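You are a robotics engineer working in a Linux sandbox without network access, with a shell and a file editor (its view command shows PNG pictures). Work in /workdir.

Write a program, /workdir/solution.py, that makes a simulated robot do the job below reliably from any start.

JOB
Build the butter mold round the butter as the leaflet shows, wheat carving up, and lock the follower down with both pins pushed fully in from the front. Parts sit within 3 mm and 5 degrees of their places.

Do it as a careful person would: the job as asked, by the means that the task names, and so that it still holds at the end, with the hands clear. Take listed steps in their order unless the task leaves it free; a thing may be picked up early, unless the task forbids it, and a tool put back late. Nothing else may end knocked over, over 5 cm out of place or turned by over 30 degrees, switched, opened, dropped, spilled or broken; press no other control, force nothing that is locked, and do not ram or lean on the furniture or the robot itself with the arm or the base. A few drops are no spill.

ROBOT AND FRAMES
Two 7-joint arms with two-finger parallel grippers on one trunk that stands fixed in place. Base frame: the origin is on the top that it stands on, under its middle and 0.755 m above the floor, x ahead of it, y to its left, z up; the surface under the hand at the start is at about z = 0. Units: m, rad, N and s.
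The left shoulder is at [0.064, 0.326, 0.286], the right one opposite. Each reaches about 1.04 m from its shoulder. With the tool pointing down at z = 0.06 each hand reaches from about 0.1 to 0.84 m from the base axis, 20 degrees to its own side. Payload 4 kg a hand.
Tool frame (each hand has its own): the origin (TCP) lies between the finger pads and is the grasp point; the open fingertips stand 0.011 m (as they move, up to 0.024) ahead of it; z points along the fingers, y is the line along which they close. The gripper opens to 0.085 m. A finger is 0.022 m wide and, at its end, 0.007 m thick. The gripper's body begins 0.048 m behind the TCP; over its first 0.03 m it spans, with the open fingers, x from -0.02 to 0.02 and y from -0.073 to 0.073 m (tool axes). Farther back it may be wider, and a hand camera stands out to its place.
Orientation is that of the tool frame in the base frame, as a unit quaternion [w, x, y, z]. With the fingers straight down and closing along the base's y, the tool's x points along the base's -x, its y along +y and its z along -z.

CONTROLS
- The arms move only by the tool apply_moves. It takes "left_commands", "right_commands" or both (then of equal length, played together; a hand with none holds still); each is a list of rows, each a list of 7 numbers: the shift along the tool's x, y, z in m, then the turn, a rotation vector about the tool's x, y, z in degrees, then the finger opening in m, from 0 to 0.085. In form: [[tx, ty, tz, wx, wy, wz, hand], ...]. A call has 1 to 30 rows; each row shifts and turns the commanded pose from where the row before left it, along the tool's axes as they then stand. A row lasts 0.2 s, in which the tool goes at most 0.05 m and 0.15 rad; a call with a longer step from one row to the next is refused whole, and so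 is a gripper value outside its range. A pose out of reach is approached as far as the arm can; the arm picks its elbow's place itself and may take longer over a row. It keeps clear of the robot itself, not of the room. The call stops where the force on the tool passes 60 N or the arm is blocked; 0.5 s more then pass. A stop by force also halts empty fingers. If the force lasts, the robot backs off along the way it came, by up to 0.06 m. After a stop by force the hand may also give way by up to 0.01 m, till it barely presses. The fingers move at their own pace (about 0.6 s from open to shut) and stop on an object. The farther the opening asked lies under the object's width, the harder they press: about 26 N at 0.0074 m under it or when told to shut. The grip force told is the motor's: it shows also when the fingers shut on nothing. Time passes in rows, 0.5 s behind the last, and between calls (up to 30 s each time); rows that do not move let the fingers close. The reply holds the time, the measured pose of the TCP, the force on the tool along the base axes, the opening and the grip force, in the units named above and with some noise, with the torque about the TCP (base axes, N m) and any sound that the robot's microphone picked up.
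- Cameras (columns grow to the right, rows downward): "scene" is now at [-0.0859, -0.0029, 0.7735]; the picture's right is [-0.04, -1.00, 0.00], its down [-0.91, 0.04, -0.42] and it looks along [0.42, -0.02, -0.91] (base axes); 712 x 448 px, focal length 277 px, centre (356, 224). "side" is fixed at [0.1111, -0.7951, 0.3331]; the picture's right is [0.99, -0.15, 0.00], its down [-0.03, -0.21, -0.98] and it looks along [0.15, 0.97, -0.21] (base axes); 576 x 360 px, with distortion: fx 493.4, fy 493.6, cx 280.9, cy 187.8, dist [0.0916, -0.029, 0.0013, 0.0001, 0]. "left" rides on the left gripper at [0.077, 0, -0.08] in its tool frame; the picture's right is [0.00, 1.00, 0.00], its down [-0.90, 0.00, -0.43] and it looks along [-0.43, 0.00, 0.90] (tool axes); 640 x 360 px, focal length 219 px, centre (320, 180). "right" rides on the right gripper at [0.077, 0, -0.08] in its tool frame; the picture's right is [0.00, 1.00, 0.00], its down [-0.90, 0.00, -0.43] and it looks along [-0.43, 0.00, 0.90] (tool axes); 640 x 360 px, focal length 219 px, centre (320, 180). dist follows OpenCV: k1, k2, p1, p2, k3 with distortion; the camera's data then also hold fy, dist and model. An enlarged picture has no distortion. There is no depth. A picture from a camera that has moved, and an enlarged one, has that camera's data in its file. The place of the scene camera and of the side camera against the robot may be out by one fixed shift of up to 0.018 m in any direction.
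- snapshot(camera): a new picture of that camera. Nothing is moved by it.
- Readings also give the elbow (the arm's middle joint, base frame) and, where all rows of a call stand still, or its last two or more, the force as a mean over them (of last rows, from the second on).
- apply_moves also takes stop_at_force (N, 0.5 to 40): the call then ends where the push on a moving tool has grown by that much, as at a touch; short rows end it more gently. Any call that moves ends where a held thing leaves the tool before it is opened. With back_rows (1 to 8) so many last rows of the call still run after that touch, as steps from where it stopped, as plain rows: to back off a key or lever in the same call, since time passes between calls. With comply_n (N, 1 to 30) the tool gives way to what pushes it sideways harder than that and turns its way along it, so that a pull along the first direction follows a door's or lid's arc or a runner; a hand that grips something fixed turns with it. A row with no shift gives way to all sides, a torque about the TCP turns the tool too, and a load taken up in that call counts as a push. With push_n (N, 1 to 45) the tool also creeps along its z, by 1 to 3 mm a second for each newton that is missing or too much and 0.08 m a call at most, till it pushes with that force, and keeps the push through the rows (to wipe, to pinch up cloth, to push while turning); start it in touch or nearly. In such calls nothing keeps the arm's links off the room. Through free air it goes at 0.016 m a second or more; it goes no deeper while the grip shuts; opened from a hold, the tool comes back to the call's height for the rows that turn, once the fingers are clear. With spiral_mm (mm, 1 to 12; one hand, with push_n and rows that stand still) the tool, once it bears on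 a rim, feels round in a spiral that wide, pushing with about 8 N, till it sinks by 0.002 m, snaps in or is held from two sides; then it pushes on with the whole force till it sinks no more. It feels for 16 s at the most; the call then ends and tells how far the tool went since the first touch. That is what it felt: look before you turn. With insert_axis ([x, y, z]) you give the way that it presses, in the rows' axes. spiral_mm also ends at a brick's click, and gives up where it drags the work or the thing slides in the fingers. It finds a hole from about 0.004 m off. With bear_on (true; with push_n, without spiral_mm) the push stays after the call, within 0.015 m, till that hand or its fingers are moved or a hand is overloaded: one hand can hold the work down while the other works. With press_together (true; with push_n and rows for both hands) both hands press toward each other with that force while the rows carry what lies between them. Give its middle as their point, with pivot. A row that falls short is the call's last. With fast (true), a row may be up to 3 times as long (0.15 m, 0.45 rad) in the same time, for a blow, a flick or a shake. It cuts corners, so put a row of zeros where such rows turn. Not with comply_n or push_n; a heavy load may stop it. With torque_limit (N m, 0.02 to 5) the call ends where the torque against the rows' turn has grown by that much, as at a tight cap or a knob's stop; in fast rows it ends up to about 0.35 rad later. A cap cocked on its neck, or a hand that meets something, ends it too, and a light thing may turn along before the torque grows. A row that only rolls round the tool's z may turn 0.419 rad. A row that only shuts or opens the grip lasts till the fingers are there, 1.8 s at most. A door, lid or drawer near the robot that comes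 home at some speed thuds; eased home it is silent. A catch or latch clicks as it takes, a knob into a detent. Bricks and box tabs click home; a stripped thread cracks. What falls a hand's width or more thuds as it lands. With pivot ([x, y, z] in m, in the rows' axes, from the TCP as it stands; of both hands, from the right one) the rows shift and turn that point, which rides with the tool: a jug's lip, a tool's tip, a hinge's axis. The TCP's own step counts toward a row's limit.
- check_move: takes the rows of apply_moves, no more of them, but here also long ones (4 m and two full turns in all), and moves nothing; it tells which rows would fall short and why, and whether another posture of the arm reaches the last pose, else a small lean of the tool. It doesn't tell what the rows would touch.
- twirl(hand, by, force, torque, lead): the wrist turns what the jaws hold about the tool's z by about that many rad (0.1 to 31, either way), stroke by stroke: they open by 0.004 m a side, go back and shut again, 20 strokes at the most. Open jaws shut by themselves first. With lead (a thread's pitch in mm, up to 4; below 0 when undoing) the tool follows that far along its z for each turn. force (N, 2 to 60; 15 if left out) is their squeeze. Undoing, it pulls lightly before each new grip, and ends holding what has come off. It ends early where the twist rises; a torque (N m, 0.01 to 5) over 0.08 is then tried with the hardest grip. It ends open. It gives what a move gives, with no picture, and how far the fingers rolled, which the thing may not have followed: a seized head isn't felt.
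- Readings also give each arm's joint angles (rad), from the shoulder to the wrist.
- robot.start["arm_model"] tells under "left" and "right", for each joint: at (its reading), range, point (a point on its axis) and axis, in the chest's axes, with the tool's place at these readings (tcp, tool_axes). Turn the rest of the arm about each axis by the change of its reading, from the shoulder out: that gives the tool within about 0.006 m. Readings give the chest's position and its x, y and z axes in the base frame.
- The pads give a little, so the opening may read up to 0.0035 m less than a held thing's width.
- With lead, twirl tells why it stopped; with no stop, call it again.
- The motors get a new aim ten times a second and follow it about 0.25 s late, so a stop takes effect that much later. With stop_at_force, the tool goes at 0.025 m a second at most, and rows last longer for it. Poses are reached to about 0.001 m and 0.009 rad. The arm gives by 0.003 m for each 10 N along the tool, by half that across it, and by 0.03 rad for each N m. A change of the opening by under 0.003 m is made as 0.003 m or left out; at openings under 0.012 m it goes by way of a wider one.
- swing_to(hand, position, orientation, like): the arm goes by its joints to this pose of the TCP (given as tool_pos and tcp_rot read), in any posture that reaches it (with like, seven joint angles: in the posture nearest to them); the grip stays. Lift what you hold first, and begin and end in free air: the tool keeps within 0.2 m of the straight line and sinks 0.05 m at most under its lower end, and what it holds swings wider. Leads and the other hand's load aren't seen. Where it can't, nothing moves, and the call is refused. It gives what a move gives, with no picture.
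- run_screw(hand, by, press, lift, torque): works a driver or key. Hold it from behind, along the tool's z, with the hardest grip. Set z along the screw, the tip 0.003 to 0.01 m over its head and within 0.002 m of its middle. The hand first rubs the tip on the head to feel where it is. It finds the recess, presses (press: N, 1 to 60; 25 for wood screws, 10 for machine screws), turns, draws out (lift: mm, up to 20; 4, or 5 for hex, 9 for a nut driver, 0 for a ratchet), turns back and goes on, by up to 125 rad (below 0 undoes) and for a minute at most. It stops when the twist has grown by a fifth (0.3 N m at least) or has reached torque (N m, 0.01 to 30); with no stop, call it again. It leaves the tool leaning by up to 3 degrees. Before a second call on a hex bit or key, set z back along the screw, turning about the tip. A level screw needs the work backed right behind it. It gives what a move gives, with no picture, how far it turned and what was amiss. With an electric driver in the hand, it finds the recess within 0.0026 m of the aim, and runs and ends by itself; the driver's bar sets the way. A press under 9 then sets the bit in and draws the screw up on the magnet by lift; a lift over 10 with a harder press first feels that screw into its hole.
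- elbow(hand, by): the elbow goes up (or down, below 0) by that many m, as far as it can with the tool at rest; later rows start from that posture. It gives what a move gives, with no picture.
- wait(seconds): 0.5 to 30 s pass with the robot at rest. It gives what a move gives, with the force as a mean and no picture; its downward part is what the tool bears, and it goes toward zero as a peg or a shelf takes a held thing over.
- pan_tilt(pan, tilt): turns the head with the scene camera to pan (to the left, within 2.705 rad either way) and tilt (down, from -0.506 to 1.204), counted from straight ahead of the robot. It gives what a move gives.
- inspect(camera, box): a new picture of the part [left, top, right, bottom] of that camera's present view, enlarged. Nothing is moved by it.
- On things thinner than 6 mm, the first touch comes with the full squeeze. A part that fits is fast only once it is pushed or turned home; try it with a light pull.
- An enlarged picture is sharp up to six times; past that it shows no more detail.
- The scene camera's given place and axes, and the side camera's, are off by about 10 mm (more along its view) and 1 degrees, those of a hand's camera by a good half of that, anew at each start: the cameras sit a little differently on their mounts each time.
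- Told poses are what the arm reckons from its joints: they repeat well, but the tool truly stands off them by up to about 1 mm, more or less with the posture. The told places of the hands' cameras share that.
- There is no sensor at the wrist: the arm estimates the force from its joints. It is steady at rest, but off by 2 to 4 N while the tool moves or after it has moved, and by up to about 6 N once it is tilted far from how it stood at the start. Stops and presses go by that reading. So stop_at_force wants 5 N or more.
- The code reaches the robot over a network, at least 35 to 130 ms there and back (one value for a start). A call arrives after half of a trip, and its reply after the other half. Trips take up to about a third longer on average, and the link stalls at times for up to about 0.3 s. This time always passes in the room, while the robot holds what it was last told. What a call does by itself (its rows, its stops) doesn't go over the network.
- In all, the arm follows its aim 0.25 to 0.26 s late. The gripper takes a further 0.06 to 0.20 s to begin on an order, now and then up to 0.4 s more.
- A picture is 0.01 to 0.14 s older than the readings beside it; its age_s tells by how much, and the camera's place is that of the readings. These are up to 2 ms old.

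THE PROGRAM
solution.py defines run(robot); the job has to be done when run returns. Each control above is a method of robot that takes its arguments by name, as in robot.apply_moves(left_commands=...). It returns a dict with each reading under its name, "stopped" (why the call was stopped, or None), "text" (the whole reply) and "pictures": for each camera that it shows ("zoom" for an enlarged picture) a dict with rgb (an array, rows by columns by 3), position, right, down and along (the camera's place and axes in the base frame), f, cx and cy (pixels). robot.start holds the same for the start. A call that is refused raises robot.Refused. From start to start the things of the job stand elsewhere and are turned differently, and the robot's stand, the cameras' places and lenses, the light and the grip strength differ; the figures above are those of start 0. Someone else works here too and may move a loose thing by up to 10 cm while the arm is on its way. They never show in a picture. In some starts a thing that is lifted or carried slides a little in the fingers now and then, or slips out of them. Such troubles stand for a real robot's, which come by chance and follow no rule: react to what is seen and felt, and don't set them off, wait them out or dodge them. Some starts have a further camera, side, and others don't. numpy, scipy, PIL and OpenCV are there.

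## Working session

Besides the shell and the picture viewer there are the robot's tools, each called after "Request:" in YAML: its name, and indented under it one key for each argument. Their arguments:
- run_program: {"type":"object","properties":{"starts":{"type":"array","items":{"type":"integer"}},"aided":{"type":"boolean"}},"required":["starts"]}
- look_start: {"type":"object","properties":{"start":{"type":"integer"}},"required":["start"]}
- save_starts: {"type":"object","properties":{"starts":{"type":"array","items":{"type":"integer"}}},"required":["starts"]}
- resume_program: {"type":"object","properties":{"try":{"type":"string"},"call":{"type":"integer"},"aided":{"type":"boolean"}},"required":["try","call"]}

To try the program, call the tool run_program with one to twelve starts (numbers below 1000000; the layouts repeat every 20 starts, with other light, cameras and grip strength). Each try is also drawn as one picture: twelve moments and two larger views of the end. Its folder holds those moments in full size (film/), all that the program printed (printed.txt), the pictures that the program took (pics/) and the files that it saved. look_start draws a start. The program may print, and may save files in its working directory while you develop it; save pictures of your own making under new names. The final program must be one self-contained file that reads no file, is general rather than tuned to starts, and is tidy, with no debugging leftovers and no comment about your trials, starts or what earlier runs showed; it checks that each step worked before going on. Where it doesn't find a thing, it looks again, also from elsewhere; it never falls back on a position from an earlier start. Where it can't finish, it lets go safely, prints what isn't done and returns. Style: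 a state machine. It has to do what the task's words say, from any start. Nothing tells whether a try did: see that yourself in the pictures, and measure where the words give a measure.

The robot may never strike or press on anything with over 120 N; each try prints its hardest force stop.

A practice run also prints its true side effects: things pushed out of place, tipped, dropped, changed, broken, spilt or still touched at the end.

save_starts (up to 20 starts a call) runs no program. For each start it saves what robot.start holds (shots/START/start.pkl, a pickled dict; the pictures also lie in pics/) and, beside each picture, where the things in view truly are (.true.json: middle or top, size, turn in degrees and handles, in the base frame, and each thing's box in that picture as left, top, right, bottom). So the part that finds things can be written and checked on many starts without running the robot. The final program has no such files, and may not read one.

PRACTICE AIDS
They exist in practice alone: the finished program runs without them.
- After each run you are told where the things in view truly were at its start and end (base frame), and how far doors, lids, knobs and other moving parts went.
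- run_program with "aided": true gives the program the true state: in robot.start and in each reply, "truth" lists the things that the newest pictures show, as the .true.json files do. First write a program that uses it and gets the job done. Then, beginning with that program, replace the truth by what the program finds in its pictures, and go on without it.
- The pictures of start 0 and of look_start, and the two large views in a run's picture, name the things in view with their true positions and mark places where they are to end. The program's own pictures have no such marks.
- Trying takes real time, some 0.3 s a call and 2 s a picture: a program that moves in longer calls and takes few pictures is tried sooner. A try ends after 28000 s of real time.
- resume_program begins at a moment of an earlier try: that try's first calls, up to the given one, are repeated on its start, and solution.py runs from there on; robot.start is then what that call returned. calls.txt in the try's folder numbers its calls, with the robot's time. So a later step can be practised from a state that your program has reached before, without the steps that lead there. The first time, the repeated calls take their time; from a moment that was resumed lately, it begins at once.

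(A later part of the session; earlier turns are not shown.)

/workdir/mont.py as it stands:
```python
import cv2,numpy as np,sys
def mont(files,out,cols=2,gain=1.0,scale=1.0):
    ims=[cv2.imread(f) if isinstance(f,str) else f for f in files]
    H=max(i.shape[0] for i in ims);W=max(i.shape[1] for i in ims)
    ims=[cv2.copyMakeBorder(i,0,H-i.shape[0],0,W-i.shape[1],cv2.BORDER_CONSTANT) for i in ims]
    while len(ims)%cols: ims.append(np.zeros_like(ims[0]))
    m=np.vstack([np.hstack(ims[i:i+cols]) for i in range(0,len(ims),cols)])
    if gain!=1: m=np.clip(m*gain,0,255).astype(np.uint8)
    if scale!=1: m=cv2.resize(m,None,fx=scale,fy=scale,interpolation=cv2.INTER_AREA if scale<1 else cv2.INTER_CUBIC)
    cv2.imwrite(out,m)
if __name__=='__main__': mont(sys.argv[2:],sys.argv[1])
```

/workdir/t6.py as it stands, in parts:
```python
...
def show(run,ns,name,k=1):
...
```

```bash
cd /workdir; grep -n "the butter" runs/014_start24/log.txt | head -3; awk '/find_part.*the butter/{f=1} f' runs/014_start24/log.txt | cut -c1-200 | head -70
```

```text
86:find_part #127 t=293.2 real=272 the butter   
102:find_part #146 t=326.2 real=296 the butter   
114:find_part #161 t=354.1 real=316 the butter   
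find_part #127 t=293.2 real=272 the butter   
plan_grasp #131 t=302.9 real=278    
approach #132 t=302.9 real=278  ('left', 0, 0, 0, 0)  
    [33] approach butter 0.91  [389.   95.2  10. ] [90.3 -1.4  0.4] err [ 1.  -0.1 -2. ] (true yaw -90.0 tilt 0)
    search butter 0.03 [(0.91, 389, 95, 10), (0.67, 389, 84, 10), (0.58, 381, 97, 6)]
    [34] approach butter 0.91 [0.84, 0.97] [388.6  94.6  11.3] [90.  -0.3 -1.4] err [ 0.3 -0.4 -0.7] (true yaw -90.0 tilt 0)
take #136 t=313.0 real=285   ('[388.6  94.6  11.3] [90.  -0.3 -1.4]', 'err [ 0.3 -0.4 -0.7] (true yaw -90.0 tilt 0)') 
plan_grasp #136 t=313.0 real=285    
approach #137 t=313.0 real=286  ('left', 10, 0, 0, 0)  
    [35] approach butter 0.98  [388.   94.4  11.5] [90.1 -0.1  0.1] err [-0.  -0.7 -0.5] (true yaw -90.0 tilt 0)
    search butter 0.03 [(0.98, 388, 94, 12), (0.83, 401, 93, 15), (0.71, 388, 84, 11)]
    [36] approach butter 0.98 [0.98, 0.99] [387.9  94.4  11.6] [90.1 -0.2  1. ] err [ 0.1 -0.7 -0.4] (true yaw -90.0 tilt 0)
take #141 t=319.0 real=291   ('[387.9  94.4  11.6] [90.1 -0.2  1. ]', 'err [ 0.1 -0.7 -0.4] (true yaw -90.0 tilt 0)') 
    move left True off [-0.7 -0.1  0.1] 0.2 [3.0, 1.7, 0.0] 
    [37] take butter 0.97  [388.2  94.4  11.8] [90.2 -0.1  0.9] err [ 0.4 -0.7 -0.2] (true yaw -90.0 tilt 0)
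    #144 apply_moves stopped: stopped in row 1 (left hand): the held thing left the tool; the commanded pose is now the measu
find_part #146 t=326.2 real=296 the butter   
plan_grasp #149 t=333.8 real=301    
approach #150 t=333.8 real=302  ('right', -10, 0, 0, 1)  
    move right False off [-2.3  0.7  0.5] 0.4 [0.5, 0.5, 1.5] [0.712, 0.684, -0.475, 1.473, 0.312, 1.065, 0.33]
    [38] approach butter 0.67  [391.3  93.    3.9] [90.2 -0.9 -3.1] err [ 3.7 -2.1 -8.2] (true yaw -90.0 tilt 0)
    search butter 0.03 [(0.72, 391, 105, 4), (0.69, 391, 93, 4)]
    [39] approach butter 0.59 [0.53, 0.54] [390.7 105.2  10.3] [90.  -0.1 -4.2] err [ 2.9 10.1 -1.7] (true yaw -90.0 tilt 0)
take #155 t=345.1 real=310   ('[390.7 105.2  10.3] [90.  -0.1 -4.2]', 'err [ 2.9 10.1 -1.7] (true yaw -90.0 tilt 0)') 
    move right True off [ 0.2 -0.8 -0.1] 0.4 [0.5, 0.5, 0.3] 
    [40] take butter 0.54  [389.9 104.4   9.3] [90.2  0.  -4.1] err [ 2.1  9.4 -2.8] (true yaw -90.0 tilt 0)
carry #158 t=349.3 real=313    (0.0477, 1.7)
dropped #160 t=353.1 real=315    (0.0473, 0.0)
find_part #161 t=354.1 real=316 the butter   
    search butter 0.22 [(0.99, 395, 94, 3), (0.98, 392, 94, 7), (0.72, 390, 84, 11), (0.57, 375, 96, 12)]
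plan_grasp #164 t=361.3 real=324    
approach #165 t=361.3 real=326  ('left', 0, 0, 0, 0)  
    [41] approach butter 0.76  [391.9  92.2  15.3] [89.9  0.3 10.4] err [ 3.9 -1.7  3.2] (true yaw -90.0 tilt 0)
    search butter 0.03 [(0.68, 394, 86, -5), (0.61, 382, 99, 2)]
    [42] approach butter 0.81 [0.8, 0.81] [392.7  92.1  14. ] [90.2  1.4  4.8] err [ 3.6 -1.6  2. ] (true yaw -90.0 tilt 0)
take #169 t=374.8 real=333   ('[392.7  92.1  14. ] [90.2  1.4  4.8]', 'err [ 3.6 -1.6  2. ] (true yaw -90.0 tilt 0)') 
    move left True off [-0.6  0.5  0.3] 0.3 [2.9, 2.1, -0.2] 
    [43] take butter 0.74  [392.7  91.9  14.3] [90.5  1.5  4.7] err [ 3.6 -1.8  2.3] (true yaw -90.0 tilt 0)
find_part #174 t=381.1 real=337 the butter   
plan_grasp #178 t=389.7 real=343    
approach #179 t=389.7 real=344  ('right', 0, 0, 0, 1)  
    [44] approach butter 0.72  [395.5  92.3   8.8] [89.9  5.9  1.3] err [ 3.7 -0.6 -3.3] (true yaw -90.0 tilt 0)
    search butter 0.03 [(0.74, 396, 105, 6), (0.72, 396, 93, 5), (0.72, 382, 93, 7)]
    [45] approach butter 0.61 [0.62, 0.57] [394.7 104.8   9.3] [90.4  0.2 -1.2] err [ 2.5 10.8 -2.7] (true yaw -90.0 tilt 0)
take #183 t=399.9 real=351   ('[394.7 104.8   9.3] [90.4  0.2 -1.2]', 'err [ 2.5 10.8 -2.7] (true yaw -90.0 tilt 0)') 
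    move right True off [-0.2  0.6 -0. ] 0.2 [1.5, -0.9, 0.6] 
    [46] take butter 0.69  [394.4 104.9   9.9] [90.2 -0.2 -1.2] err [ 2.2 10.9 -2.1] (true yaw -90.0 tilt 0)
find_part #188 t=406.1 real=355 the butter   
    [47] still_there butter 0.58  [393.6 102.2   9. ] [90.6  0.2 -1.2] err [ 0.4  8.3 -3. ] (true yaw -89.0 tilt 0)
plan_grasp #192 t=415.0 real=360    
approach #193 t=415.0 real=361  ('right', 10, 0, 0, 1)  
    [48] approach butter 0.67  [398.4 103.7  -2.1] [90.5  0.2 -7.6] err [  3.9   9.7 -14.2] (true yaw -89.0 tilt 0)
    search butter 0.03 [(0.82, 382, 93, 10), (0.73, 392, 93, 11), (0.56, 394, 104, 6)]
    [49] approach butter 0.72 [0.85, 0.57] [382.3  92.8  11.2] [90.1  0.5 -2.2] err [-11.1  -1.1  -0.8] (true yaw -89.0 tilt 0)
take #197 t=424.9 real=368   ('[382.3  92.8  11.2] [90.1  0.5 -2.2]', 'err [-11.1  -1.1  -0.8] (true yaw -89.0 tilt 0)') 
plan_grasp #197 t=424.9 real=368    
    check: left hand would fall short: row 4, 5, 6, 7, 8, 9, 10, 11, 12 (row 4: the arm would meet the other arm; short by 0.051 m and 0.419 rad; another posture
approach #199 t=424.9 real=369  ('right', -20, 0, 0, 1)  
    [50] approach butter 0.71  [382.   93.1  12.1] [90.1 -0.2  0.7] err [-10.9  -0.9   0.1] (true yaw -89.0 tilt 0)
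    search butter 0.03 [(0.79, 393, 92, 10), (0.58, 395, 104, 6)]
    [51] approach butter 0.70 [0.75, 0.64] [392.1  93.2  12.2] [90.6 -0.4 -1. ] err [-1.1 -0.8  0.2] (true yaw -89.0 tilt 0)
take #203 t=431.2 real=374   ('[392.1  93.2  12.2] [90.6 -0.4 -1. ]', 'err [-1.1 -0.8  0.2] (true yaw -89.0 tilt 0)') 
    move right True off [-0.5 -0.4 -0.5] 0.3 [0.3, -0.3, 0.4] 
    [52] take butter 0.80  [391.8  93.2  12.2] [90.4 -0.5 -0.8] err [-1.3 -0.9  0.2] (true yaw -89.0 tilt 0)
find_part #208 t=437.6 real=378 the butter   
plan_grasp #212 t=446.3 real=384    
approach #213 t=446.3 real=384  ('left', 20, 0, 0, 0)  
    [53] approach butter 0.71  [397.   94.7   1.3] [91.5 -5.6 -5.1] err [  4.   -0.4 -10.8] (true yaw -89.0 tilt 0)
    search butter 0.03 [(0.82, 382, 93, 11), (0.74, 397, 95, 1), (0.55, 392, 84, 9)]
    [54] approach butter 0.67 [0.81, 0.52] [382.2  93.3  10.7] [90.3 -1.8 -2.6] err [-10.3  -1.1  -1.3] (true yaw -89.0 tilt 0)
```

View /workdir/runs/014_start24/film.png

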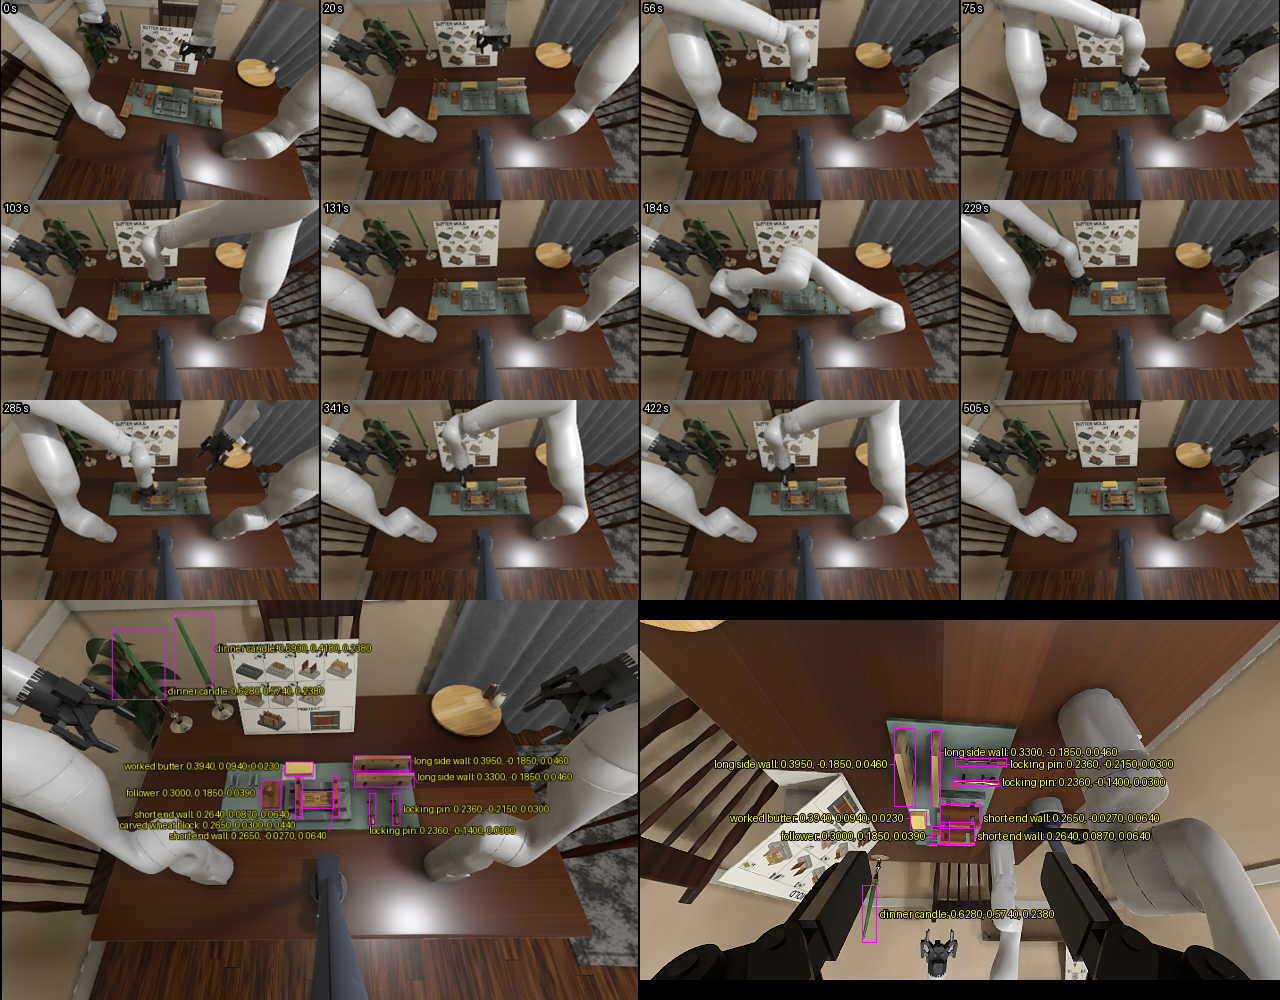

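```bash
cd /workdir; python3 -c "
from t6 import *
show('014',[36,37,38,41,43],'p1')
"; sed -n 138,150p runs/014_start24/calls.txt; grep -n "0.047\|butter" proto2.py | head -20; ls runs; grep -h -i "butter" runs/00[5-9]*/printed.txt runs/01[01]*/printed.txt | cut -c1-160 | head -50
```

```text
138 315.9 s apply_moves
139 316.1 s inspect
140 319.0 s apply_moves
141 319.1 s inspect
142 322.1 s apply_moves
143 322.2 s snapshot
144 324.2 s apply_moves
145 325.2 s apply_moves
146 326.2 s apply_moves
147 332.8 s apply_moves
148 333.8 s apply_moves
149 333.9 s inspect
150 334.9 s check_move
103:          ('butter',S@shift(z=0.012)@Z90,0.05,0.003),('long',S@shift(0.034,0,-0.008)@Z90,0.012,0.046),('long',S@shift(-0.034,0,-0.008)@Z90,0.012,0.046),
117:          for dx in {'wheat':(0,.012,-.012,.024,-.024,.033,-.033),'butter':(0,.01,-.01,.02,-.02),'pin':(-0.046,)}.get(key,(0,)):
138:            a.grip(w-0.003 if key=='butter' else 0)
143:            pre=shift(x=-0.092)@P if key=='pin' else shift(z={'wheat':0.012,'short':0.015,'butter':0.05,'long':0.075,'follower':0.032}[key])@P
002_start0
003_start0
004_start0
005_start1
006_start1
007_start1
008_start3
009_start0
009_start13
009_start2
009_start21
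009_start27
009_start4
010_start4
011_start2
012_start10
012_start12
013_start4
014_start24
3 butter [0.338, 0.045, 0.023] -90.0 right 1.0 -89.99999999999999 -90.00000000000003
3 butter [0.388, 0.095, 0.023] -90.0 right 1.8 -90 -90 dx -0.02 clear 0.014
3 butter [0.387, -0.119, 0.023] 75.0 right 1.98 -105 -90 dx 0.0 clear 0.0248
3 butter [0.355, -0.021, 0.023] -96.0 right 1.99 -96 -90 dx 0.0 clear 0.0411
3 butter [0.338, 0.045, 0.023] -90.0 right 1.8 -90 -90 dx -0.02 clear 0.014
3 butter [0.388, -0.005, 0.023] -90.0 right 1.8 -90 -90 dx -0.02 clear 0.014
3 butter [0.388, 0.095, 0.023] -90.0 right 1.8 -90 -90 dx -0.02 clear 0.014
```

View /workdir/v/p1.png

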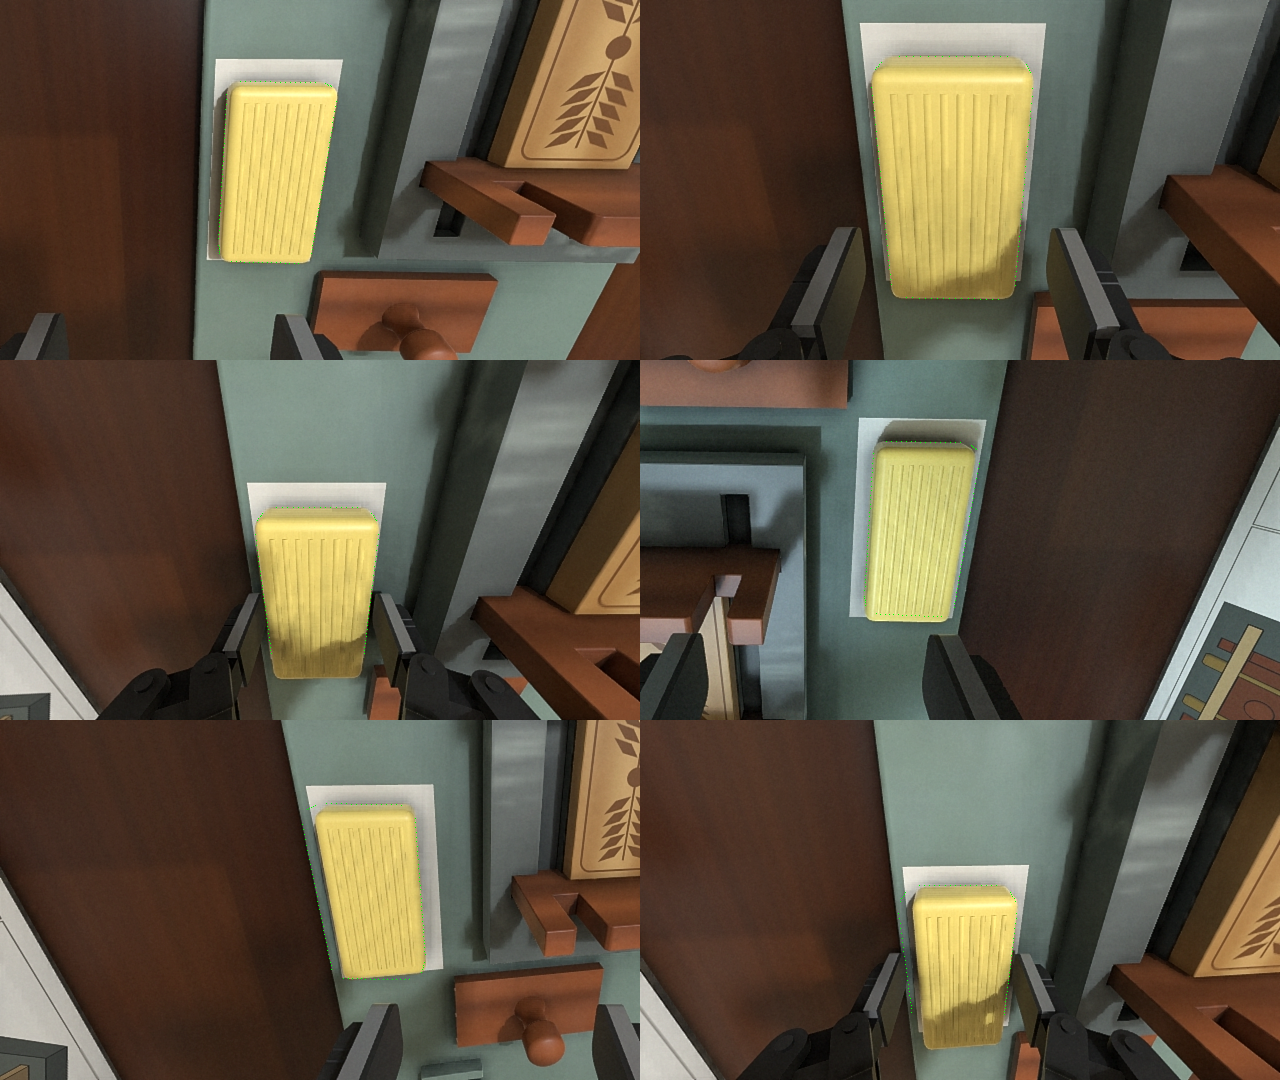

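```bash
cd /workdir; cp solution.py sol_dev.py; cat > solution.py <<'EOF'
def run(robot):
    def g(w, n=1, dz=0):
        r = robot.apply_moves(left_commands=[[0,0,dz,0,0,0,w]]*n)
        print(w, n, dz, '->', r['clock'], r['left_width'], r['left_gripper_force'], r['left_force'], r['left_tool_pos'], r['stopped'])
    g(0.060); g(0.056); g(0.053); g(0.050); g(0.050,3); g(0.053); g(0.049); g(0.049,3); g(0.053); g(0.048); g(0.048,3); g(0.053); g(0.047); g(0.047,3); g(0.047,2,-0.008); g(0.047,5)
EOF
```

```text
(no output)
```

Request:
resume_program:
  try: "014_start24"
  call: 143
  aided: true

```text
start 24: the program ran to its end; ended at 341 s after 16 calls; force stops 0; side effects: mold butter is still touched; picture: runs/015_start24/film.png
truly, at the start (base frame, m): carved wheat block middle [0.196, 0.317, 0.018], turned 178.0 degrees; short end wall middle [0.355, 0.315, 0.046], turned 0.0 degrees; long side wall middle [0.33, -0.185, 0.046], turned -90.0 degrees; locking pin middle [0.236, -0.14, 0.03], turned -90.0 degrees; short end wall middle [0.355, 0.25, 0.046], turned 0.0 degrees; long side wall middle [0.395, -0.185, 0.046], turned -90.0 degrees; locking pin middle [0.236, -0.215, 0.03], turned -90.0 degrees; worked butter middle [0.388, 0.095, 0.023], turned -90.0 degrees; follower middle [0.3, 0.185, 0.039], turned 0.0 degrees; dinner candle middle [0.693, 0.418, 0.238], turned 109.0 degrees; dinner candle middle [0.628, 0.574, 0.238], turned 119.0 degrees; soapstone slab middle [0.265, 0.03, 0.028], turned -90.0 degrees; butter making board middle [0.3, 0.03, 0.017], turned -90.0 degrees; candlestick middle [0.693, 0.417, 0.07], turned -75.0 degrees; candlestick middle [0.629, 0.572, 0.07], turned -65.0 degrees; leaflet middle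 [0.665, 0.1, 0.133], turned -90.0 degrees
truly, at the end (base frame, m): carved wheat block middle [0.265, 0.03, 0.044], turned -90.0 degrees; short end wall middle [0.265, 0.087, 0.064], turned 0.0 degrees; long side wall middle [0.33, -0.185, 0.046], turned -90.0 degrees; locking pin middle [0.236, -0.14, 0.03], turned -90.0 degrees; short end wall middle [0.265, -0.027, 0.064], turned 0.0 degrees; long side wall middle [0.395, -0.185, 0.046], turned -90.0 degrees; locking pin middle [0.236, -0.215, 0.03], turned -90.0 degrees; worked butter middle [0.387, 0.095, 0.038], turned -90.0 degrees; follower middle [0.3, 0.185, 0.039], turned 0.0 degrees; butter making board middle [0.3, 0.03, 0.017], turned -90.0 degrees; soapstone slab middle [0.265, 0.03, 0.028], turned -90.0 degrees; leaflet middle [0.665, 0.1, 0.133], turned -90.0 degrees; candlestick middle [0.693, 0.417, 0.07], turned -75.0 degrees
0.06 1 0 -> 323.0 0.0605 0.0 [2.8, 2.0, 0.0] [0.3876, 0.1041, 0.0358] None
0.056 1 0 -> 324.1 0.0565 0.1 [3.1, 1.5, -0.1] [0.3876, 0.104, 0.0357] None
0.053 1 0 -> 325.4 0.0531 0.0 [3.0, 1.9, -0.1] [0.3876, 0.1041, 0.0357] None
0.05 1 0 -> 326.7 0.0504 0.4 [3.9, 1.3, 0.2] [0.3879, 0.104, 0.0358] None
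0.05 3 0 -> 327.9 0.0504 0.1 [3.9, 1.2, 0.4] [0.3878, 0.104, 0.0358] None
0.053 1 0 -> 329.1 0.0536 0.1 [3.1, 1.3, -0.2] [0.3877, 0.1041, 0.0357] None
0.049 1 0 -> 330.1 0.0496 1.2 [3.3, 0.9, 0.5] [0.3879, 0.104, 0.0358] None
0.049 3 0 -> 331.3 0.0496 1.0 [3.7, 0.8, 0.6] [0.3879, 0.104, 0.0358] None
0.053 1 0 -> 332.6 0.0527 0.2 [2.8, 0.8, 0.1] [0.3879, 0.104, 0.0358] None
0.048 1 0 -> 333.6 0.0483 2.7 [2.9, 1.1, 0.5] [0.3879, 0.104, 0.0359] None
0.048 3 0 -> 334.8 0.0487 2.4 [2.8, 1.1, 0.8] [0.3879, 0.104, 0.0359] None
0.053 1 0 -> 335.8 0.0536 0.0 [2.9, 1.1, 0.3] [0.3879, 0.104, 0.0359] None
0.047 1 0 -> 337.0 0.0481 4.1 [2.9, 1.0, 0.6] [0.3879, 0.104, 0.036] None
0.047 3 0 -> 338.2 0.0481 3.9 [3.0, 0.9, 0.6] [0.3879, 0.104, 0.036] None
0.047 2 -0.008 -> 339.2 0.0481 4.1 [1.5, 2.5, -1.4] [0.3886, 0.1043, 0.0516] None
0.047 5 0 -> 340.8 0.0481 3.9 [1.6, 2.5, -1.5] [0.3884, 0.1045, 0.0514] None
```

```bash
cd /workdir; cat > solution.py <<'EOF'
def run(robot):
    def g(w, n=1, dz=0):
        r = robot.apply_moves(left_commands=[[0,0,dz,0,0,0,w]]*n)
        print(w, n, dz, '->', r['clock'], r['left_width'], r['left_gripper_force'], r['left_force'], r['left_tool_pos'], r['stopped'])
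    g(0.047); g(0.047,3); g(0.047,2,-0.008); g(0.047,5)
EOF
```

```text
(no output)
```

Request:
resume_program:
  try: "014_start24"
  call: 143

```text
start 24: the program ran to its end; ended at 328 s after 4 calls; force stops 0; side effects: mold butter broken; picture: runs/016_start24/film.png
truly, at the start (base frame, m): carved wheat block middle [0.196, 0.317, 0.018], turned 178.0 degrees; short end wall middle [0.355, 0.315, 0.046], turned 0.0 degrees; long side wall middle [0.33, -0.185, 0.046], turned -90.0 degrees; locking pin middle [0.236, -0.14, 0.03], turned -90.0 degrees; short end wall middle [0.355, 0.25, 0.046], turned 0.0 degrees; long side wall middle [0.395, -0.185, 0.046], turned -90.0 degrees; locking pin middle [0.236, -0.215, 0.03], turned -90.0 degrees; worked butter middle [0.388, 0.095, 0.023], turned -90.0 degrees; follower middle [0.3, 0.185, 0.039], turned 0.0 degrees; dinner candle middle [0.693, 0.418, 0.238], turned 109.0 degrees; dinner candle middle [0.628, 0.574, 0.238], turned 119.0 degrees; soapstone slab middle [0.265, 0.03, 0.028], turned -90.0 degrees; butter making board middle [0.3, 0.03, 0.017], turned -90.0 degrees; candlestick middle [0.693, 0.417, 0.07], turned -75.0 degrees; candlestick middle [0.629, 0.572, 0.07], turned -65.0 degrees; leaflet middle [0.665, 0.1, 0.133], turned -90.0 degrees
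truly, at the end (base frame, m): carved wheat block middle [0.265, 0.03, 0.044], turned -90.0 degrees; short end wall middle [0.265, 0.087, 0.064], turned 0.0 degrees; long side wall middle [0.33, -0.185, 0.046], turned -90.0 degrees; locking pin middle [0.236, -0.14, 0.03], turned -90.0 degrees; short end wall middle [0.265, -0.027, 0.064], turned 0.0 degrees; long side wall middle [0.395, -0.185, 0.046], turned -90.0 degrees; locking pin middle [0.236, -0.215, 0.03], turned -90.0 degrees; worked butter middle [0.387, 0.095, 0.023], turned -90.0 degrees; follower middle [0.3, 0.185, 0.039], turned 0.0 degrees; butter making board middle [0.3, 0.03, 0.017], turned -90.0 degrees; soapstone slab middle [0.265, 0.03, 0.028], turned -90.0 degrees; leaflet middle [0.665, 0.1, 0.133], turned -90.0 degrees; candlestick middle [0.693, 0.417, 0.07], turned -75.0 degrees
0.047 1 0 -> 324.1 0.0468 0.1 [2.1, 1.2, -1.0] [0.388, 0.1041, 0.0357] stopped in row 1 (left hand): the held thing left the tool; the commanded pose is now the measured one
0.047 3 0 -> 325.3 0.0468 0.1 [1.9, 1.2, -1.0] [0.3881, 0.1042, 0.0359] None
0.047 2 -0.008 -> 326.3 0.0468 0.0 [1.3, 1.2, 0.0] [0.3877, 0.1043, 0.0514] None
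0.047 5 0 -> 327.9 0.0468 0.1 [1.5, 1.2, -0.2] [0.3876, 0.1043, 0.0513] None
```

```bash
cd /workdir; cat > solution.py <<'EOF'
def run(robot):
    def g(*ws):
        r = robot.apply_moves(left_commands=[[0,0,0,0,0,0,w] for w in ws])
        print(ws, '->', r['clock'], r['left_width'], r['left_gripper_force'], r['left_force'], r['stopped'])
        return r['stopped']
    for end in (0.0475,0.047,0.0465,0.046,0.0455,0.045,0.0445,0.044,0.043):
        g(0.060)
        if g(*[round(end+0.0031*k,4) for k in (3,2,1,0)]): break
EOF
```

```text
(no output)
```

Request:
resume_program:
  try: "014_start24"
  call: 143

```text
start 24: the program ran to its end; ended at 330 s after 6 calls; force stops 0; side effects: mold butter broken; picture: runs/017_start24/film.png
truly, at the start (base frame, m): carved wheat block middle [0.196, 0.317, 0.018], turned 178.0 degrees; short end wall middle [0.355, 0.315, 0.046], turned 0.0 degrees; long side wall middle [0.33, -0.185, 0.046], turned -90.0 degrees; locking pin middle [0.236, -0.14, 0.03], turned -90.0 degrees; short end wall middle [0.355, 0.25, 0.046], turned 0.0 degrees; long side wall middle [0.395, -0.185, 0.046], turned -90.0 degrees; locking pin middle [0.236, -0.215, 0.03], turned -90.0 degrees; worked butter middle [0.388, 0.095, 0.023], turned -90.0 degrees; follower middle [0.3, 0.185, 0.039], turned 0.0 degrees; dinner candle middle [0.693, 0.418, 0.238], turned 109.0 degrees; dinner candle middle [0.628, 0.574, 0.238], turned 119.0 degrees; soapstone slab middle [0.265, 0.03, 0.028], turned -90.0 degrees; butter making board middle [0.3, 0.03, 0.017], turned -90.0 degrees; candlestick middle [0.693, 0.417, 0.07], turned -75.0 degrees; candlestick middle [0.629, 0.572, 0.07], turned -65.0 degrees; leaflet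 middle [0.665, 0.1, 0.133], turned -90.0 degrees
truly, at the end (base frame, m): carved wheat block middle [0.265, 0.03, 0.044], turned -90.0 degrees; short end wall middle [0.265, 0.087, 0.064], turned 0.0 degrees; long side wall middle [0.33, -0.185, 0.046], turned -90.0 degrees; locking pin middle [0.236, -0.14, 0.03], turned -90.0 degrees; short end wall middle [0.265, -0.027, 0.064], turned 0.0 degrees; long side wall middle [0.395, -0.185, 0.046], turned -90.0 degrees; locking pin middle [0.236, -0.215, 0.03], turned -90.0 degrees; worked butter middle [0.388, 0.095, 0.023], turned -90.0 degrees; follower middle [0.3, 0.185, 0.039], turned 0.0 degrees; butter making board middle [0.3, 0.03, 0.017], turned -90.0 degrees; soapstone slab middle [0.265, 0.03, 0.028], turned -90.0 degrees; leaflet middle [0.665, 0.1, 0.133], turned -90.0 degrees; candlestick middle [0.693, 0.417, 0.07], turned -75.0 degrees
(0.06,) -> 323.0 0.0605 0.1 [2.8, 2.0, 0.0] None
(0.0568, 0.0537, 0.0506, 0.0475) -> 324.5 0.0481 4.1 [2.8, 1.8, 0.6] None
(0.06,) -> 325.5 0.0596 0.1 [2.4, 2.3, -0.4] None
(0.0563, 0.0532, 0.0501, 0.047) -> 326.9 0.0477 5.0 [2.5, 2.6, 0.4] None
(0.06,) -> 327.9 0.0605 0.0 [2.6, 2.7, -0.6] None
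(0.0558, 0.0527, 0.0496, 0.0465) -> 330.1 0.0468 0.0 [1.0, 2.4, 0.0] stopped in row 4 (left hand): the held thing left the tool; the commanded pose is now the measured one
```

```bash
cd /workdir; cat > solution.py <<'EOF'
def run(robot):
    def g(*ws, dz=0):
        r = robot.apply_moves(left_commands=[[0,0,dz,0,0,0,w] for w in ws])
        return r
    for end in (0.0485,0.048,0.0475,0.0475,0.047,0.0465,0.046,0.0455,0.045,0.0445,0.044,0.043):
        g(0.060); out=[]
        for k in (2,1,0):
            r=g(round(end+0.0031*k,4)); out.append((r['left_width'], r['left_gripper_force']))
        print(end,out,r['stopped'])
        if r['stopped']: break
EOF
```

```text
(no output)
```

Request:
resume_program:
  try: "014_start24"
  call: 143

```text
start 24: the program ran to its end; ended at 377 s after 48 calls; force stops 0; side effects: mold butter broken; mold butter is still touched; picture: runs/018_start24/film.png
truly, at the start (base frame, m): carved wheat block middle [0.196, 0.317, 0.018], turned 178.0 degrees; short end wall middle [0.355, 0.315, 0.046], turned 0.0 degrees; long side wall middle [0.33, -0.185, 0.046], turned -90.0 degrees; locking pin middle [0.236, -0.14, 0.03], turned -90.0 degrees; short end wall middle [0.355, 0.25, 0.046], turned 0.0 degrees; long side wall middle [0.395, -0.185, 0.046], turned -90.0 degrees; locking pin middle [0.236, -0.215, 0.03], turned -90.0 degrees; worked butter middle [0.388, 0.095, 0.023], turned -90.0 degrees; follower middle [0.3, 0.185, 0.039], turned 0.0 degrees; dinner candle middle [0.693, 0.418, 0.238], turned 109.0 degrees; dinner candle middle [0.628, 0.574, 0.238], turned 119.0 degrees; soapstone slab middle [0.265, 0.03, 0.028], turned -90.0 degrees; butter making board middle [0.3,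 0.03, 0.017], turned -90.0 degrees; candlestick middle [0.693, 0.417, 0.07], turned -75.0 degrees; candlestick middle [0.629, 0.572, 0.07], turned -65.0 degrees; leaflet middle [0.665, 0.1, 0.133], turned -90.0 degrees
truly, at the end (base frame, m): carved wheat block middle [0.265, 0.03, 0.044], turned -90.0 degrees; short end wall middle [0.265, 0.087, 0.064], turned 0.0 degrees; long side wall middle [0.33, -0.185, 0.046], turned -90.0 degrees; locking pin middle [0.236, -0.14, 0.03], turned -90.0 degrees; short end wall middle [0.265, -0.027, 0.064], turned 0.0 degrees; long side wall middle [0.395, -0.185, 0.046], turned -90.0 degrees; locking pin middle [0.236, -0.215, 0.03], turned -90.0 degrees; worked butter middle [0.387, 0.095, 0.023], turned -90.0 degrees; follower middle [0.3, 0.185, 0.039], turned 0.0 degrees; butter making board middle [0.3, 0.03, 0.017], turned -90.0 degrees; soapstone slab middle [0.265, 0.03, 0.028], turned -90.0 degrees; leaflet middle [0.665, 0.1, 0.133], turned -90.0 degrees; candlestick middle [0.693, 0.417, 0.07], turned -75.0 degrees
0.0485 [(0.0552, 0.1), (0.0512, 0.4), (0.0491, 2.4)] None
0.048 [(0.054, 0.0), (0.0508, 0.1), (0.0487, 2.5)] None
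0.0475 [(0.0536, 0.1), (0.0508, 0.1), (0.0483, 2.6)] None
0.0475 [(0.0536, 0.0), (0.0504, 0.0), (0.0483, 2.5)] None
0.047 [(0.0531, 0.1), (0.0504, 0.1), (0.0504, 0.3)] None
0.0465 [(0.0531, 0.2), (0.0504, 0.0), (0.0464, 0.1)] None
0.046 [(0.0525, 0.1), (0.0491, 0.1), (0.0464, 0.0)] None
0.0455 [(0.0525, 0.1), (0.0483, 0.1), (0.0456, 1.1)] None
0.045 [(0.0517, 0.0), (0.0483, 0.0), (0.046, 0.3)] None
0.0445 [(0.0508, 0.1), (0.0477, 0.0), (0.0441, 3.8)] None
0.044 [(0.05, 0.1), (0.0468, 0.0), (0.0447, 2.5)] None
0.043 [(0.0496, 0.2), (0.0468, 0.0), (0.0441, 4.5)] None
```

```bash
cd /workdir; cat > solution.py <<'EOF'
import numpy as np
def run(robot):
    def g(w, n=1, dz=0, dy=0):
        return robot.apply_moves(left_commands=[[0,dy,dz,0,0,0,w]]*n)
    def where():
        t=robot.snapshot(camera='left')['truth']; t=t['things'] if isinstance(t,dict) else t
        return [(u['centre'],u['tilt']) for u in t if 'worked' in u['name']]
    for end in (0.0493,0.049,0.0487,0.0484,0.048):
        g(0.060); out=[]
        for k in (2,1,0):
            r=g(round(end+0.0035*k,4)); out.append((r['left_width'], r['left_gripper_force']))
        r=g(end,2,-0.005); r=g(end,10); out.append((r['left_width'], r['left_gripper_force'],r['stopped']))
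        print(end,out,where())
        g(end,2,0.005)
    g(0.060)
    for w in (0.0553,0.0518,0.0483): r=g(w)
    print(r['left_gripper_force'])
    r=g(0.0483,2,-0.008); r=g(0.0483,4,-0.035); print(where(),r['left_tool_pos'],r['left_gripper_force'])
    for _ in range(3):
        r=g(0.0483,3,0,0.035); r=g(0.0483,3,0,-0.035); r=g(0.0483,2,0.035); r=g(0.0483,2,-0.035); print(where(),r['left_tool_pos'],r['left_gripper_force'])
    robot.wait(seconds=20); print(where())
EOF
```

```text
(no output)
```

Request:
resume_program:
  try: "014_start24"
  call: 143
  aided: true

```text
start 24: the program ran to its end; ended at 414 s after 64 calls; force stops 0; side effects: mold butter is still touched; picture: runs/019_start24/film.png
truly, at the start (base frame, m): carved wheat block middle [0.196, 0.317, 0.018], turned 178.0 degrees; short end wall middle [0.355, 0.315, 0.046], turned 0.0 degrees; long side wall middle [0.33, -0.185, 0.046], turned -90.0 degrees; locking pin middle [0.236, -0.14, 0.03], turned -90.0 degrees; short end wall middle [0.355, 0.25, 0.046], turned 0.0 degrees; long side wall middle [0.395, -0.185, 0.046], turned -90.0 degrees; locking pin middle [0.236, -0.215, 0.03], turned -90.0 degrees; worked butter middle [0.388, 0.095, 0.023], turned -90.0 degrees; follower middle [0.3, 0.185, 0.039], turned 0.0 degrees; dinner candle middle [0.693, 0.418, 0.238], turned 109.0 degrees; dinner candle middle [0.628, 0.574, 0.238], turned 119.0 degrees; soapstone slab middle [0.265, 0.03, 0.028], turned -90.0 degrees; butter making board middle [0.3, 0.03, 0.017], turned -90.0 degrees; candlestick middle [0.693, 0.417, 0.07], turned -75.0 degrees; candlestick middle [0.629, 0.572, 0.07], turned -65.0 degrees; leaflet middle [0.665, 0.1, 0.133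], turned -90.0 degrees
truly, at the end (base frame, m): carved wheat block middle [0.265, 0.03, 0.044], turned -90.0 degrees; short end wall middle [0.265, 0.087, 0.064], turned 0.0 degrees; long side wall middle [0.33, -0.185, 0.046], turned -90.0 degrees; locking pin middle [0.236, -0.14, 0.03], turned -90.0 degrees; short end wall middle [0.265, -0.027, 0.064], turned 0.0 degrees; long side wall middle [0.395, -0.185, 0.046], turned -90.0 degrees; locking pin middle [0.236, -0.215, 0.03], turned -90.0 degrees; worked butter middle [0.391, 0.094, 0.179], turned -90.0 degrees; follower middle [0.3, 0.185, 0.039], turned 0.0 degrees; butter making board middle [0.3, 0.03, 0.017], turned -90.0 degrees; soapstone slab middle [0.265, 0.03, 0.028], turned -90.0 degrees; leaflet middle [0.665, 0.1, 0.133], turned -90.0 degrees; dinner candle middle [0.693, 0.418, 0.238], turned 109.0 degrees
0.0493 [(0.0565, 0.1), (0.0531, 0.2), (0.0496, 1.5), (0.0496, 0.3, None)] [([0.388, 0.095, 0.023], 0)]
0.049 [(0.0556, 0.2), (0.0527, 0.1), (0.0491, 1.0), (0.0491, 0.9, None)] [([0.388, 0.095, 0.032], 1)]
0.0487 [(0.0565, 0.1), (0.0525, 0.1), (0.0481, 4.2), (0.0481, 3.6, None)] [([0.388, 0.095, 0.032], 0)]
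0.0484 [(0.0561, 0.1), (0.0521, 0.1), (0.0481, 4.0), (0.0481, 4.0, None)] [([0.387, 0.095, 0.032], 0)]
0.048 [(0.0548, 0.1), (0.0521, 0.1), (0.0487, 2.3), (0.0487, 2.1, None)] [([0.387, 0.095, 0.032], 0)]
4.0
[([0.39, 0.094, 0.178], 0)] [0.3903, 0.1034, 0.1912] 4.1
[([0.39, 0.095, 0.179], 0)] [0.3907, 0.1043, 0.1916] 3.9
[([0.391, 0.095, 0.179], 0)] [0.3913, 0.1042, 0.1919] 3.6
[([0.391, 0.094, 0.179], 0)] [0.3914, 0.104, 0.192] 3.7
[([0.391, 0.094, 0.179], 0)]
```

```bash
cd /workdir; cat > solution.py <<'EOF'
import numpy as np
def run(robot):
    def g(w, n=1, dz=0, dy=0):
        r=robot.apply_moves(left_commands=[[0,dy,dz,0,0,0,w]]*n)
        return r
    for end in (0.0496,0.0493,0.049,0.0487,0.0484,0.0481,0.0478):
      for step in (0.0032,0.005):
        out=[]
        for _ in range(4):
            g(0.060); g(end+step); r=g(end); out.append((round(r['left_width']*1000,1), r['left_gripper_force']))
        print(end,step,out)
EOF
```

```text
(no output)
```

Request:
resume_program:
  try: "014_start24"
  call: 143

```text
start 24: the program ran to its end; ended at 504 s after 168 calls; force stops 0; side effects: mold butter broken; picture: runs/020_start24/film.png
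truly, at the start (base frame, m): carved wheat block middle [0.196, 0.317, 0.018], turned 178.0 degrees; short end wall middle [0.355, 0.315, 0.046], turned 0.0 degrees; long side wall middle [0.33, -0.185, 0.046], turned -90.0 degrees; locking pin middle [0.236, -0.14, 0.03], turned -90.0 degrees; short end wall middle [0.355, 0.25, 0.046], turned 0.0 degrees; long side wall middle [0.395, -0.185, 0.046], turned -90.0 degrees; locking pin middle [0.236, -0.215, 0.03], turned -90.0 degrees; worked butter middle [0.388, 0.095, 0.023], turned -90.0 degrees; follower middle [0.3, 0.185, 0.039], turned 0.0 degrees; dinner candle middle [0.693, 0.418, 0.238], turned 109.0 degrees; dinner candle middle [0.628, 0.574, 0.238], turned 119.0 degrees; soapstone slab middle [0.265, 0.03, 0.028], turned -90.0 degrees; butter making board middle [0.3, 0.03, 0.017], turned -90.0 degrees; candlestick middle [0.693, 0.417, 0.07], turned -75.0 degrees; candlestick middle [0.629, 0.572, 0.07], turned -65.0 degrees; leaflet middle [0.665, 0.1, 0.133], turned -90.0 degrees
truly, at the end (base frame, m): carved wheat block middle [0.265, 0.03, 0.044], turned -90.0 degrees; short end wall middle [0.265, 0.087, 0.064], turned 0.0 degrees; long side wall middle [0.33, -0.185, 0.046], turned -90.0 degrees; locking pin middle [0.236, -0.14, 0.03], turned -90.0 degrees; short end wall middle [0.265, -0.027, 0.064], turned 0.0 degrees; long side wall middle [0.395, -0.185, 0.046], turned -90.0 degrees; locking pin middle [0.236, -0.215, 0.03], turned -90.0 degrees; worked butter middle [0.388, 0.094, 0.023], turned -90.0 degrees; follower middle [0.3, 0.185, 0.039], turned 0.0 degrees; butter making board middle [0.3, 0.03, 0.017], turned -90.0 degrees; soapstone slab middle [0.265, 0.03, 0.028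], turned -90.0 degrees; leaflet middle [0.665, 0.1, 0.133], turned -90.0 degrees; candlestick middle [0.693, 0.417, 0.07], turned -75.0 degrees
0.0496 0.0032 [(49.6, 0.4), (50.0, 0.7), (50.0, 0.9), (50.0, 0.1)]
0.0496 0.005 [(50.0, 0.1), (50.0, 0.0), (50.0, 0.1), (50.0, 0.1)]
0.0493 0.0032 [(49.6, 0.9), (49.6, 0.6), (50.0, 0.3), (50.0, 0.6)]
0.0493 0.005 [(49.1, 1.5), (49.6, 0.9), (49.6, 1.2), (50.0, 0.8)]
0.049 0.0032 [(49.1, 1.1), (49.6, 0.2), (49.6, 0.5), (49.1, 1.3)]
0.049 0.005 [(49.6, 1.0), (49.6, 0.4), (49.1, 1.2), (49.6, 0.8)]
0.0487 0.0032 [(49.1, 2.6), (49.1, 1.2), (48.1, 3.3), (48.1, 4.4)]
0.0487 0.005 [(49.1, 1.0), (49.6, 1.1), (49.1, 1.6), (49.1, 0.7)]
0.0484 0.0032 [(48.7, 1.7), (48.1, 4.0), (48.1, 3.7), (48.1, 3.8)]
0.0484 0.005 [(48.1, 3.9), (48.1, 3.8), (48.1, 4.2), (48.1, 3.7)]
0.0481 0.0032 [(48.7, 1.6), (48.1, 3.3), (48.7, 2.2), (48.3, 4.5)]
0.0481 0.005 [(48.7, 2.6), (48.1, 4.2), (48.7, 2.5), (48.3, 0.2)]
0.0478 0.0032 [(48.3, 0.0), (48.3, 0.0), (48.3, 0.0), (48.3, 0.0)]
0.0478 0.005 [(47.7, 0.1), (47.7, 0.1), (47.7, 0.1), (47.7, 0.0)]
```

```bash
cd /workdir; cat > solution.py <<'EOF'
import numpy as np
def run(robot):
    def g(w, n=1, dz=0, dy=0):
        r=robot.apply_moves(left_commands=[[0,dy,dz,0,0,0,w]]*n)
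        return r
    for end in (0.0491,0.049,0.0489,0.0488,0.0487,0.0486):
      for step in (0.0031,0.004):
        out=[]
        for _ in range(12):
            g(end+step); r=g(end); out.append(f"{r['left_width']*1000:.1f}/{r['left_gripper_force']}")
        print(end,step,' '.join(out))
EOF
```

```text
(no output)
```

Request:
resume_program:
  try: "014_start24"
  call: 143

```text
start 24: the program ran to its end; ended at 670 s after 288 calls; force stops 0; side effects: mold butter is still touched; picture: runs/021_start24/film.png
truly, at the start (base frame, m): carved wheat block middle [0.196, 0.317, 0.018], turned 178.0 degrees; short end wall middle [0.355, 0.315, 0.046], turned 0.0 degrees; long side wall middle [0.33, -0.185, 0.046], turned -90.0 degrees; locking pin middle [0.236, -0.14, 0.03], turned -90.0 degrees; short end wall middle [0.355, 0.25, 0.046], turned 0.0 degrees; long side wall middle [0.395, -0.185, 0.046], turned -90.0 degrees; locking pin middle [0.236, -0.215, 0.03], turned -90.0 degrees; worked butter middle [0.388, 0.095, 0.023], turned -90.0 degrees; follower middle [0.3, 0.185, 0.039], turned 0.0 degrees; dinner candle middle [0.693, 0.418, 0.238], turned 109.0 degrees; dinner candle middle [0.628, 0.574, 0.238], turned 119.0 degrees; soapstone slab middle [0.265, 0.03, 0.028], turned -90.0 degrees; butter making board middle [0.3, 0.03, 0.017], turned -90.0 degrees; candlestick middle [0.693, 0.417, 0.07], turned -75.0 degrees; candlestick middle [0.629, 0.572, 0.07], turned -65.0 degrees; leaflet middle [0.665, 0.1, 0.133], turned -90.0 degrees
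truly, at the end (base frame, m): carved wheat block middle [0.265, 0.03, 0.044], turned -90.0 degrees; short end wall middle [0.265, 0.087, 0.064], turned 0.0 degrees; long side wall middle [0.33, -0.185, 0.046], turned -90.0 degrees; locking pin middle [0.236, -0.14, 0.03], turned -90.0 degrees; short end wall middle [0.265, -0.027, 0.064], turned 0.0 degrees; long side wall middle [0.395, -0.185, 0.046], turned -90.0 degrees; locking pin middle [0.236, -0.215, 0.03], turned -90.0 degrees; worked butter middle [0.388, 0.095, 0.023], turned -90.0 degrees; follower middle [0.3, 0.185, 0.039], turned 0.0 degrees; butter making board middle [0.3, 0.03, 0.017], turned -90.0 degrees; soapstone slab middle [0.265, 0.03, 0.028], turned -90.0 degrees; leaflet middle [0.665, 0.1, 0.133], turned -90.0 degrees; candlestick middle [0.693, 0.417, 0.07], turned -75.0 degrees
0.0491 0.0031 49.6/0.7 50.0/0.8 50.0/0.2 49.1/1.3 49.6/1.1 49.6/0.4 50.0/0.8 49.1/1.6 49.6/0.9 49.6/0.5 50.0/0.3 49.1/1.3
0.0491 0.004 49.6/0.7 49.6/0.5 50.0/0.8 49.1/1.8 49.6/1.0 49.6/1.1 50.0/0.4 49.1/0.9 49.6/0.4 49.6/0.1 50.0/0.7 49.1/1.6
0.049 0.0031 49.6/1.1 49.6/0.7 50.0/0.8 49.1/1.5 49.6/0.4 49.6/0.3 49.1/1.4 49.6/0.6 49.6/1.0 49.6/0.3 49.1/1.3 49.6/1.1
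0.049 0.004 49.6/1.1 50.0/1.0 49.1/1.3 49.6/1.2 49.6/0.5 49.6/0.3 49.1/1.1 49.6/1.1 49.6/1.0 49.6/0.4 49.1/1.1 49.6/0.8
0.0489 0.0031 49.6/0.3 49.1/1.6 49.1/1.2 49.6/0.5 49.6/0.7 49.1/1.6 49.6/0.8 49.6/0.5 49.1/1.4 49.1/0.7 49.6/1.0 49.6/0.4
0.0489 0.004 49.1/1.6 49.6/1.1 49.6/0.8 49.1/1.3 49.6/1.1 49.6/0.8 49.1/1.1 49.6/1.8 49.6/1.1 49.1/1.8 49.6/1.2 49.6/0.6
0.0488 0.0031 49.1/1.8 49.1/1.4 49.6/0.7 49.1/1.4 49.1/0.9 49.6/1.0 49.1/1.5 49.6/2.0 49.6/1.1 49.1/1.4 49.1/0.4 49.6/1.0
0.0488 0.004 49.1/1.5 49.1/1.3 49.6/0.6 49.1/2.3 49.6/1.1 49.6/1.3 49.1/1.8 49.6/1.2 49.6/0.9 49.1/2.1 49.6/1.4 49.6/1.1
0.0487 0.0031 49.1/1.5 49.6/1.0 48.1/4.1 48.1/4.2 49.6/1.1 48.1/4.1 49.1/1.6 48.1/4.0 49.1/1.1 48.1/4.3 49.1/1.1 49.6/1.0
0.0487 0.004 49.1/2.1 49.1/0.9 48.1/3.8 48.1/4.4 49.1/1.4 48.1/4.5 49.1/1.3 49.6/1.3 49.1/1.3 49.1/1.4 48.1/4.0 49.1/1.2
0.0486 0.0031 48.1/3.7 48.1/3.8 48.1/3.8 48.1/4.8 48.1/4.2 48.1/4.0 48.1/4.2 48.1/4.1 48.1/4.5 48.1/4.2 48.1/3.9 48.1/3.4
0.0486 0.004 48.1/3.8 48.1/3.9 48.1/3.6 48.1/4.6 48.1/3.6 48.1/4.1 48.1/4.0 49.1/1.1 48.1/3.6 48.1/3.6 49.1/1.5 48.1/3.7
```

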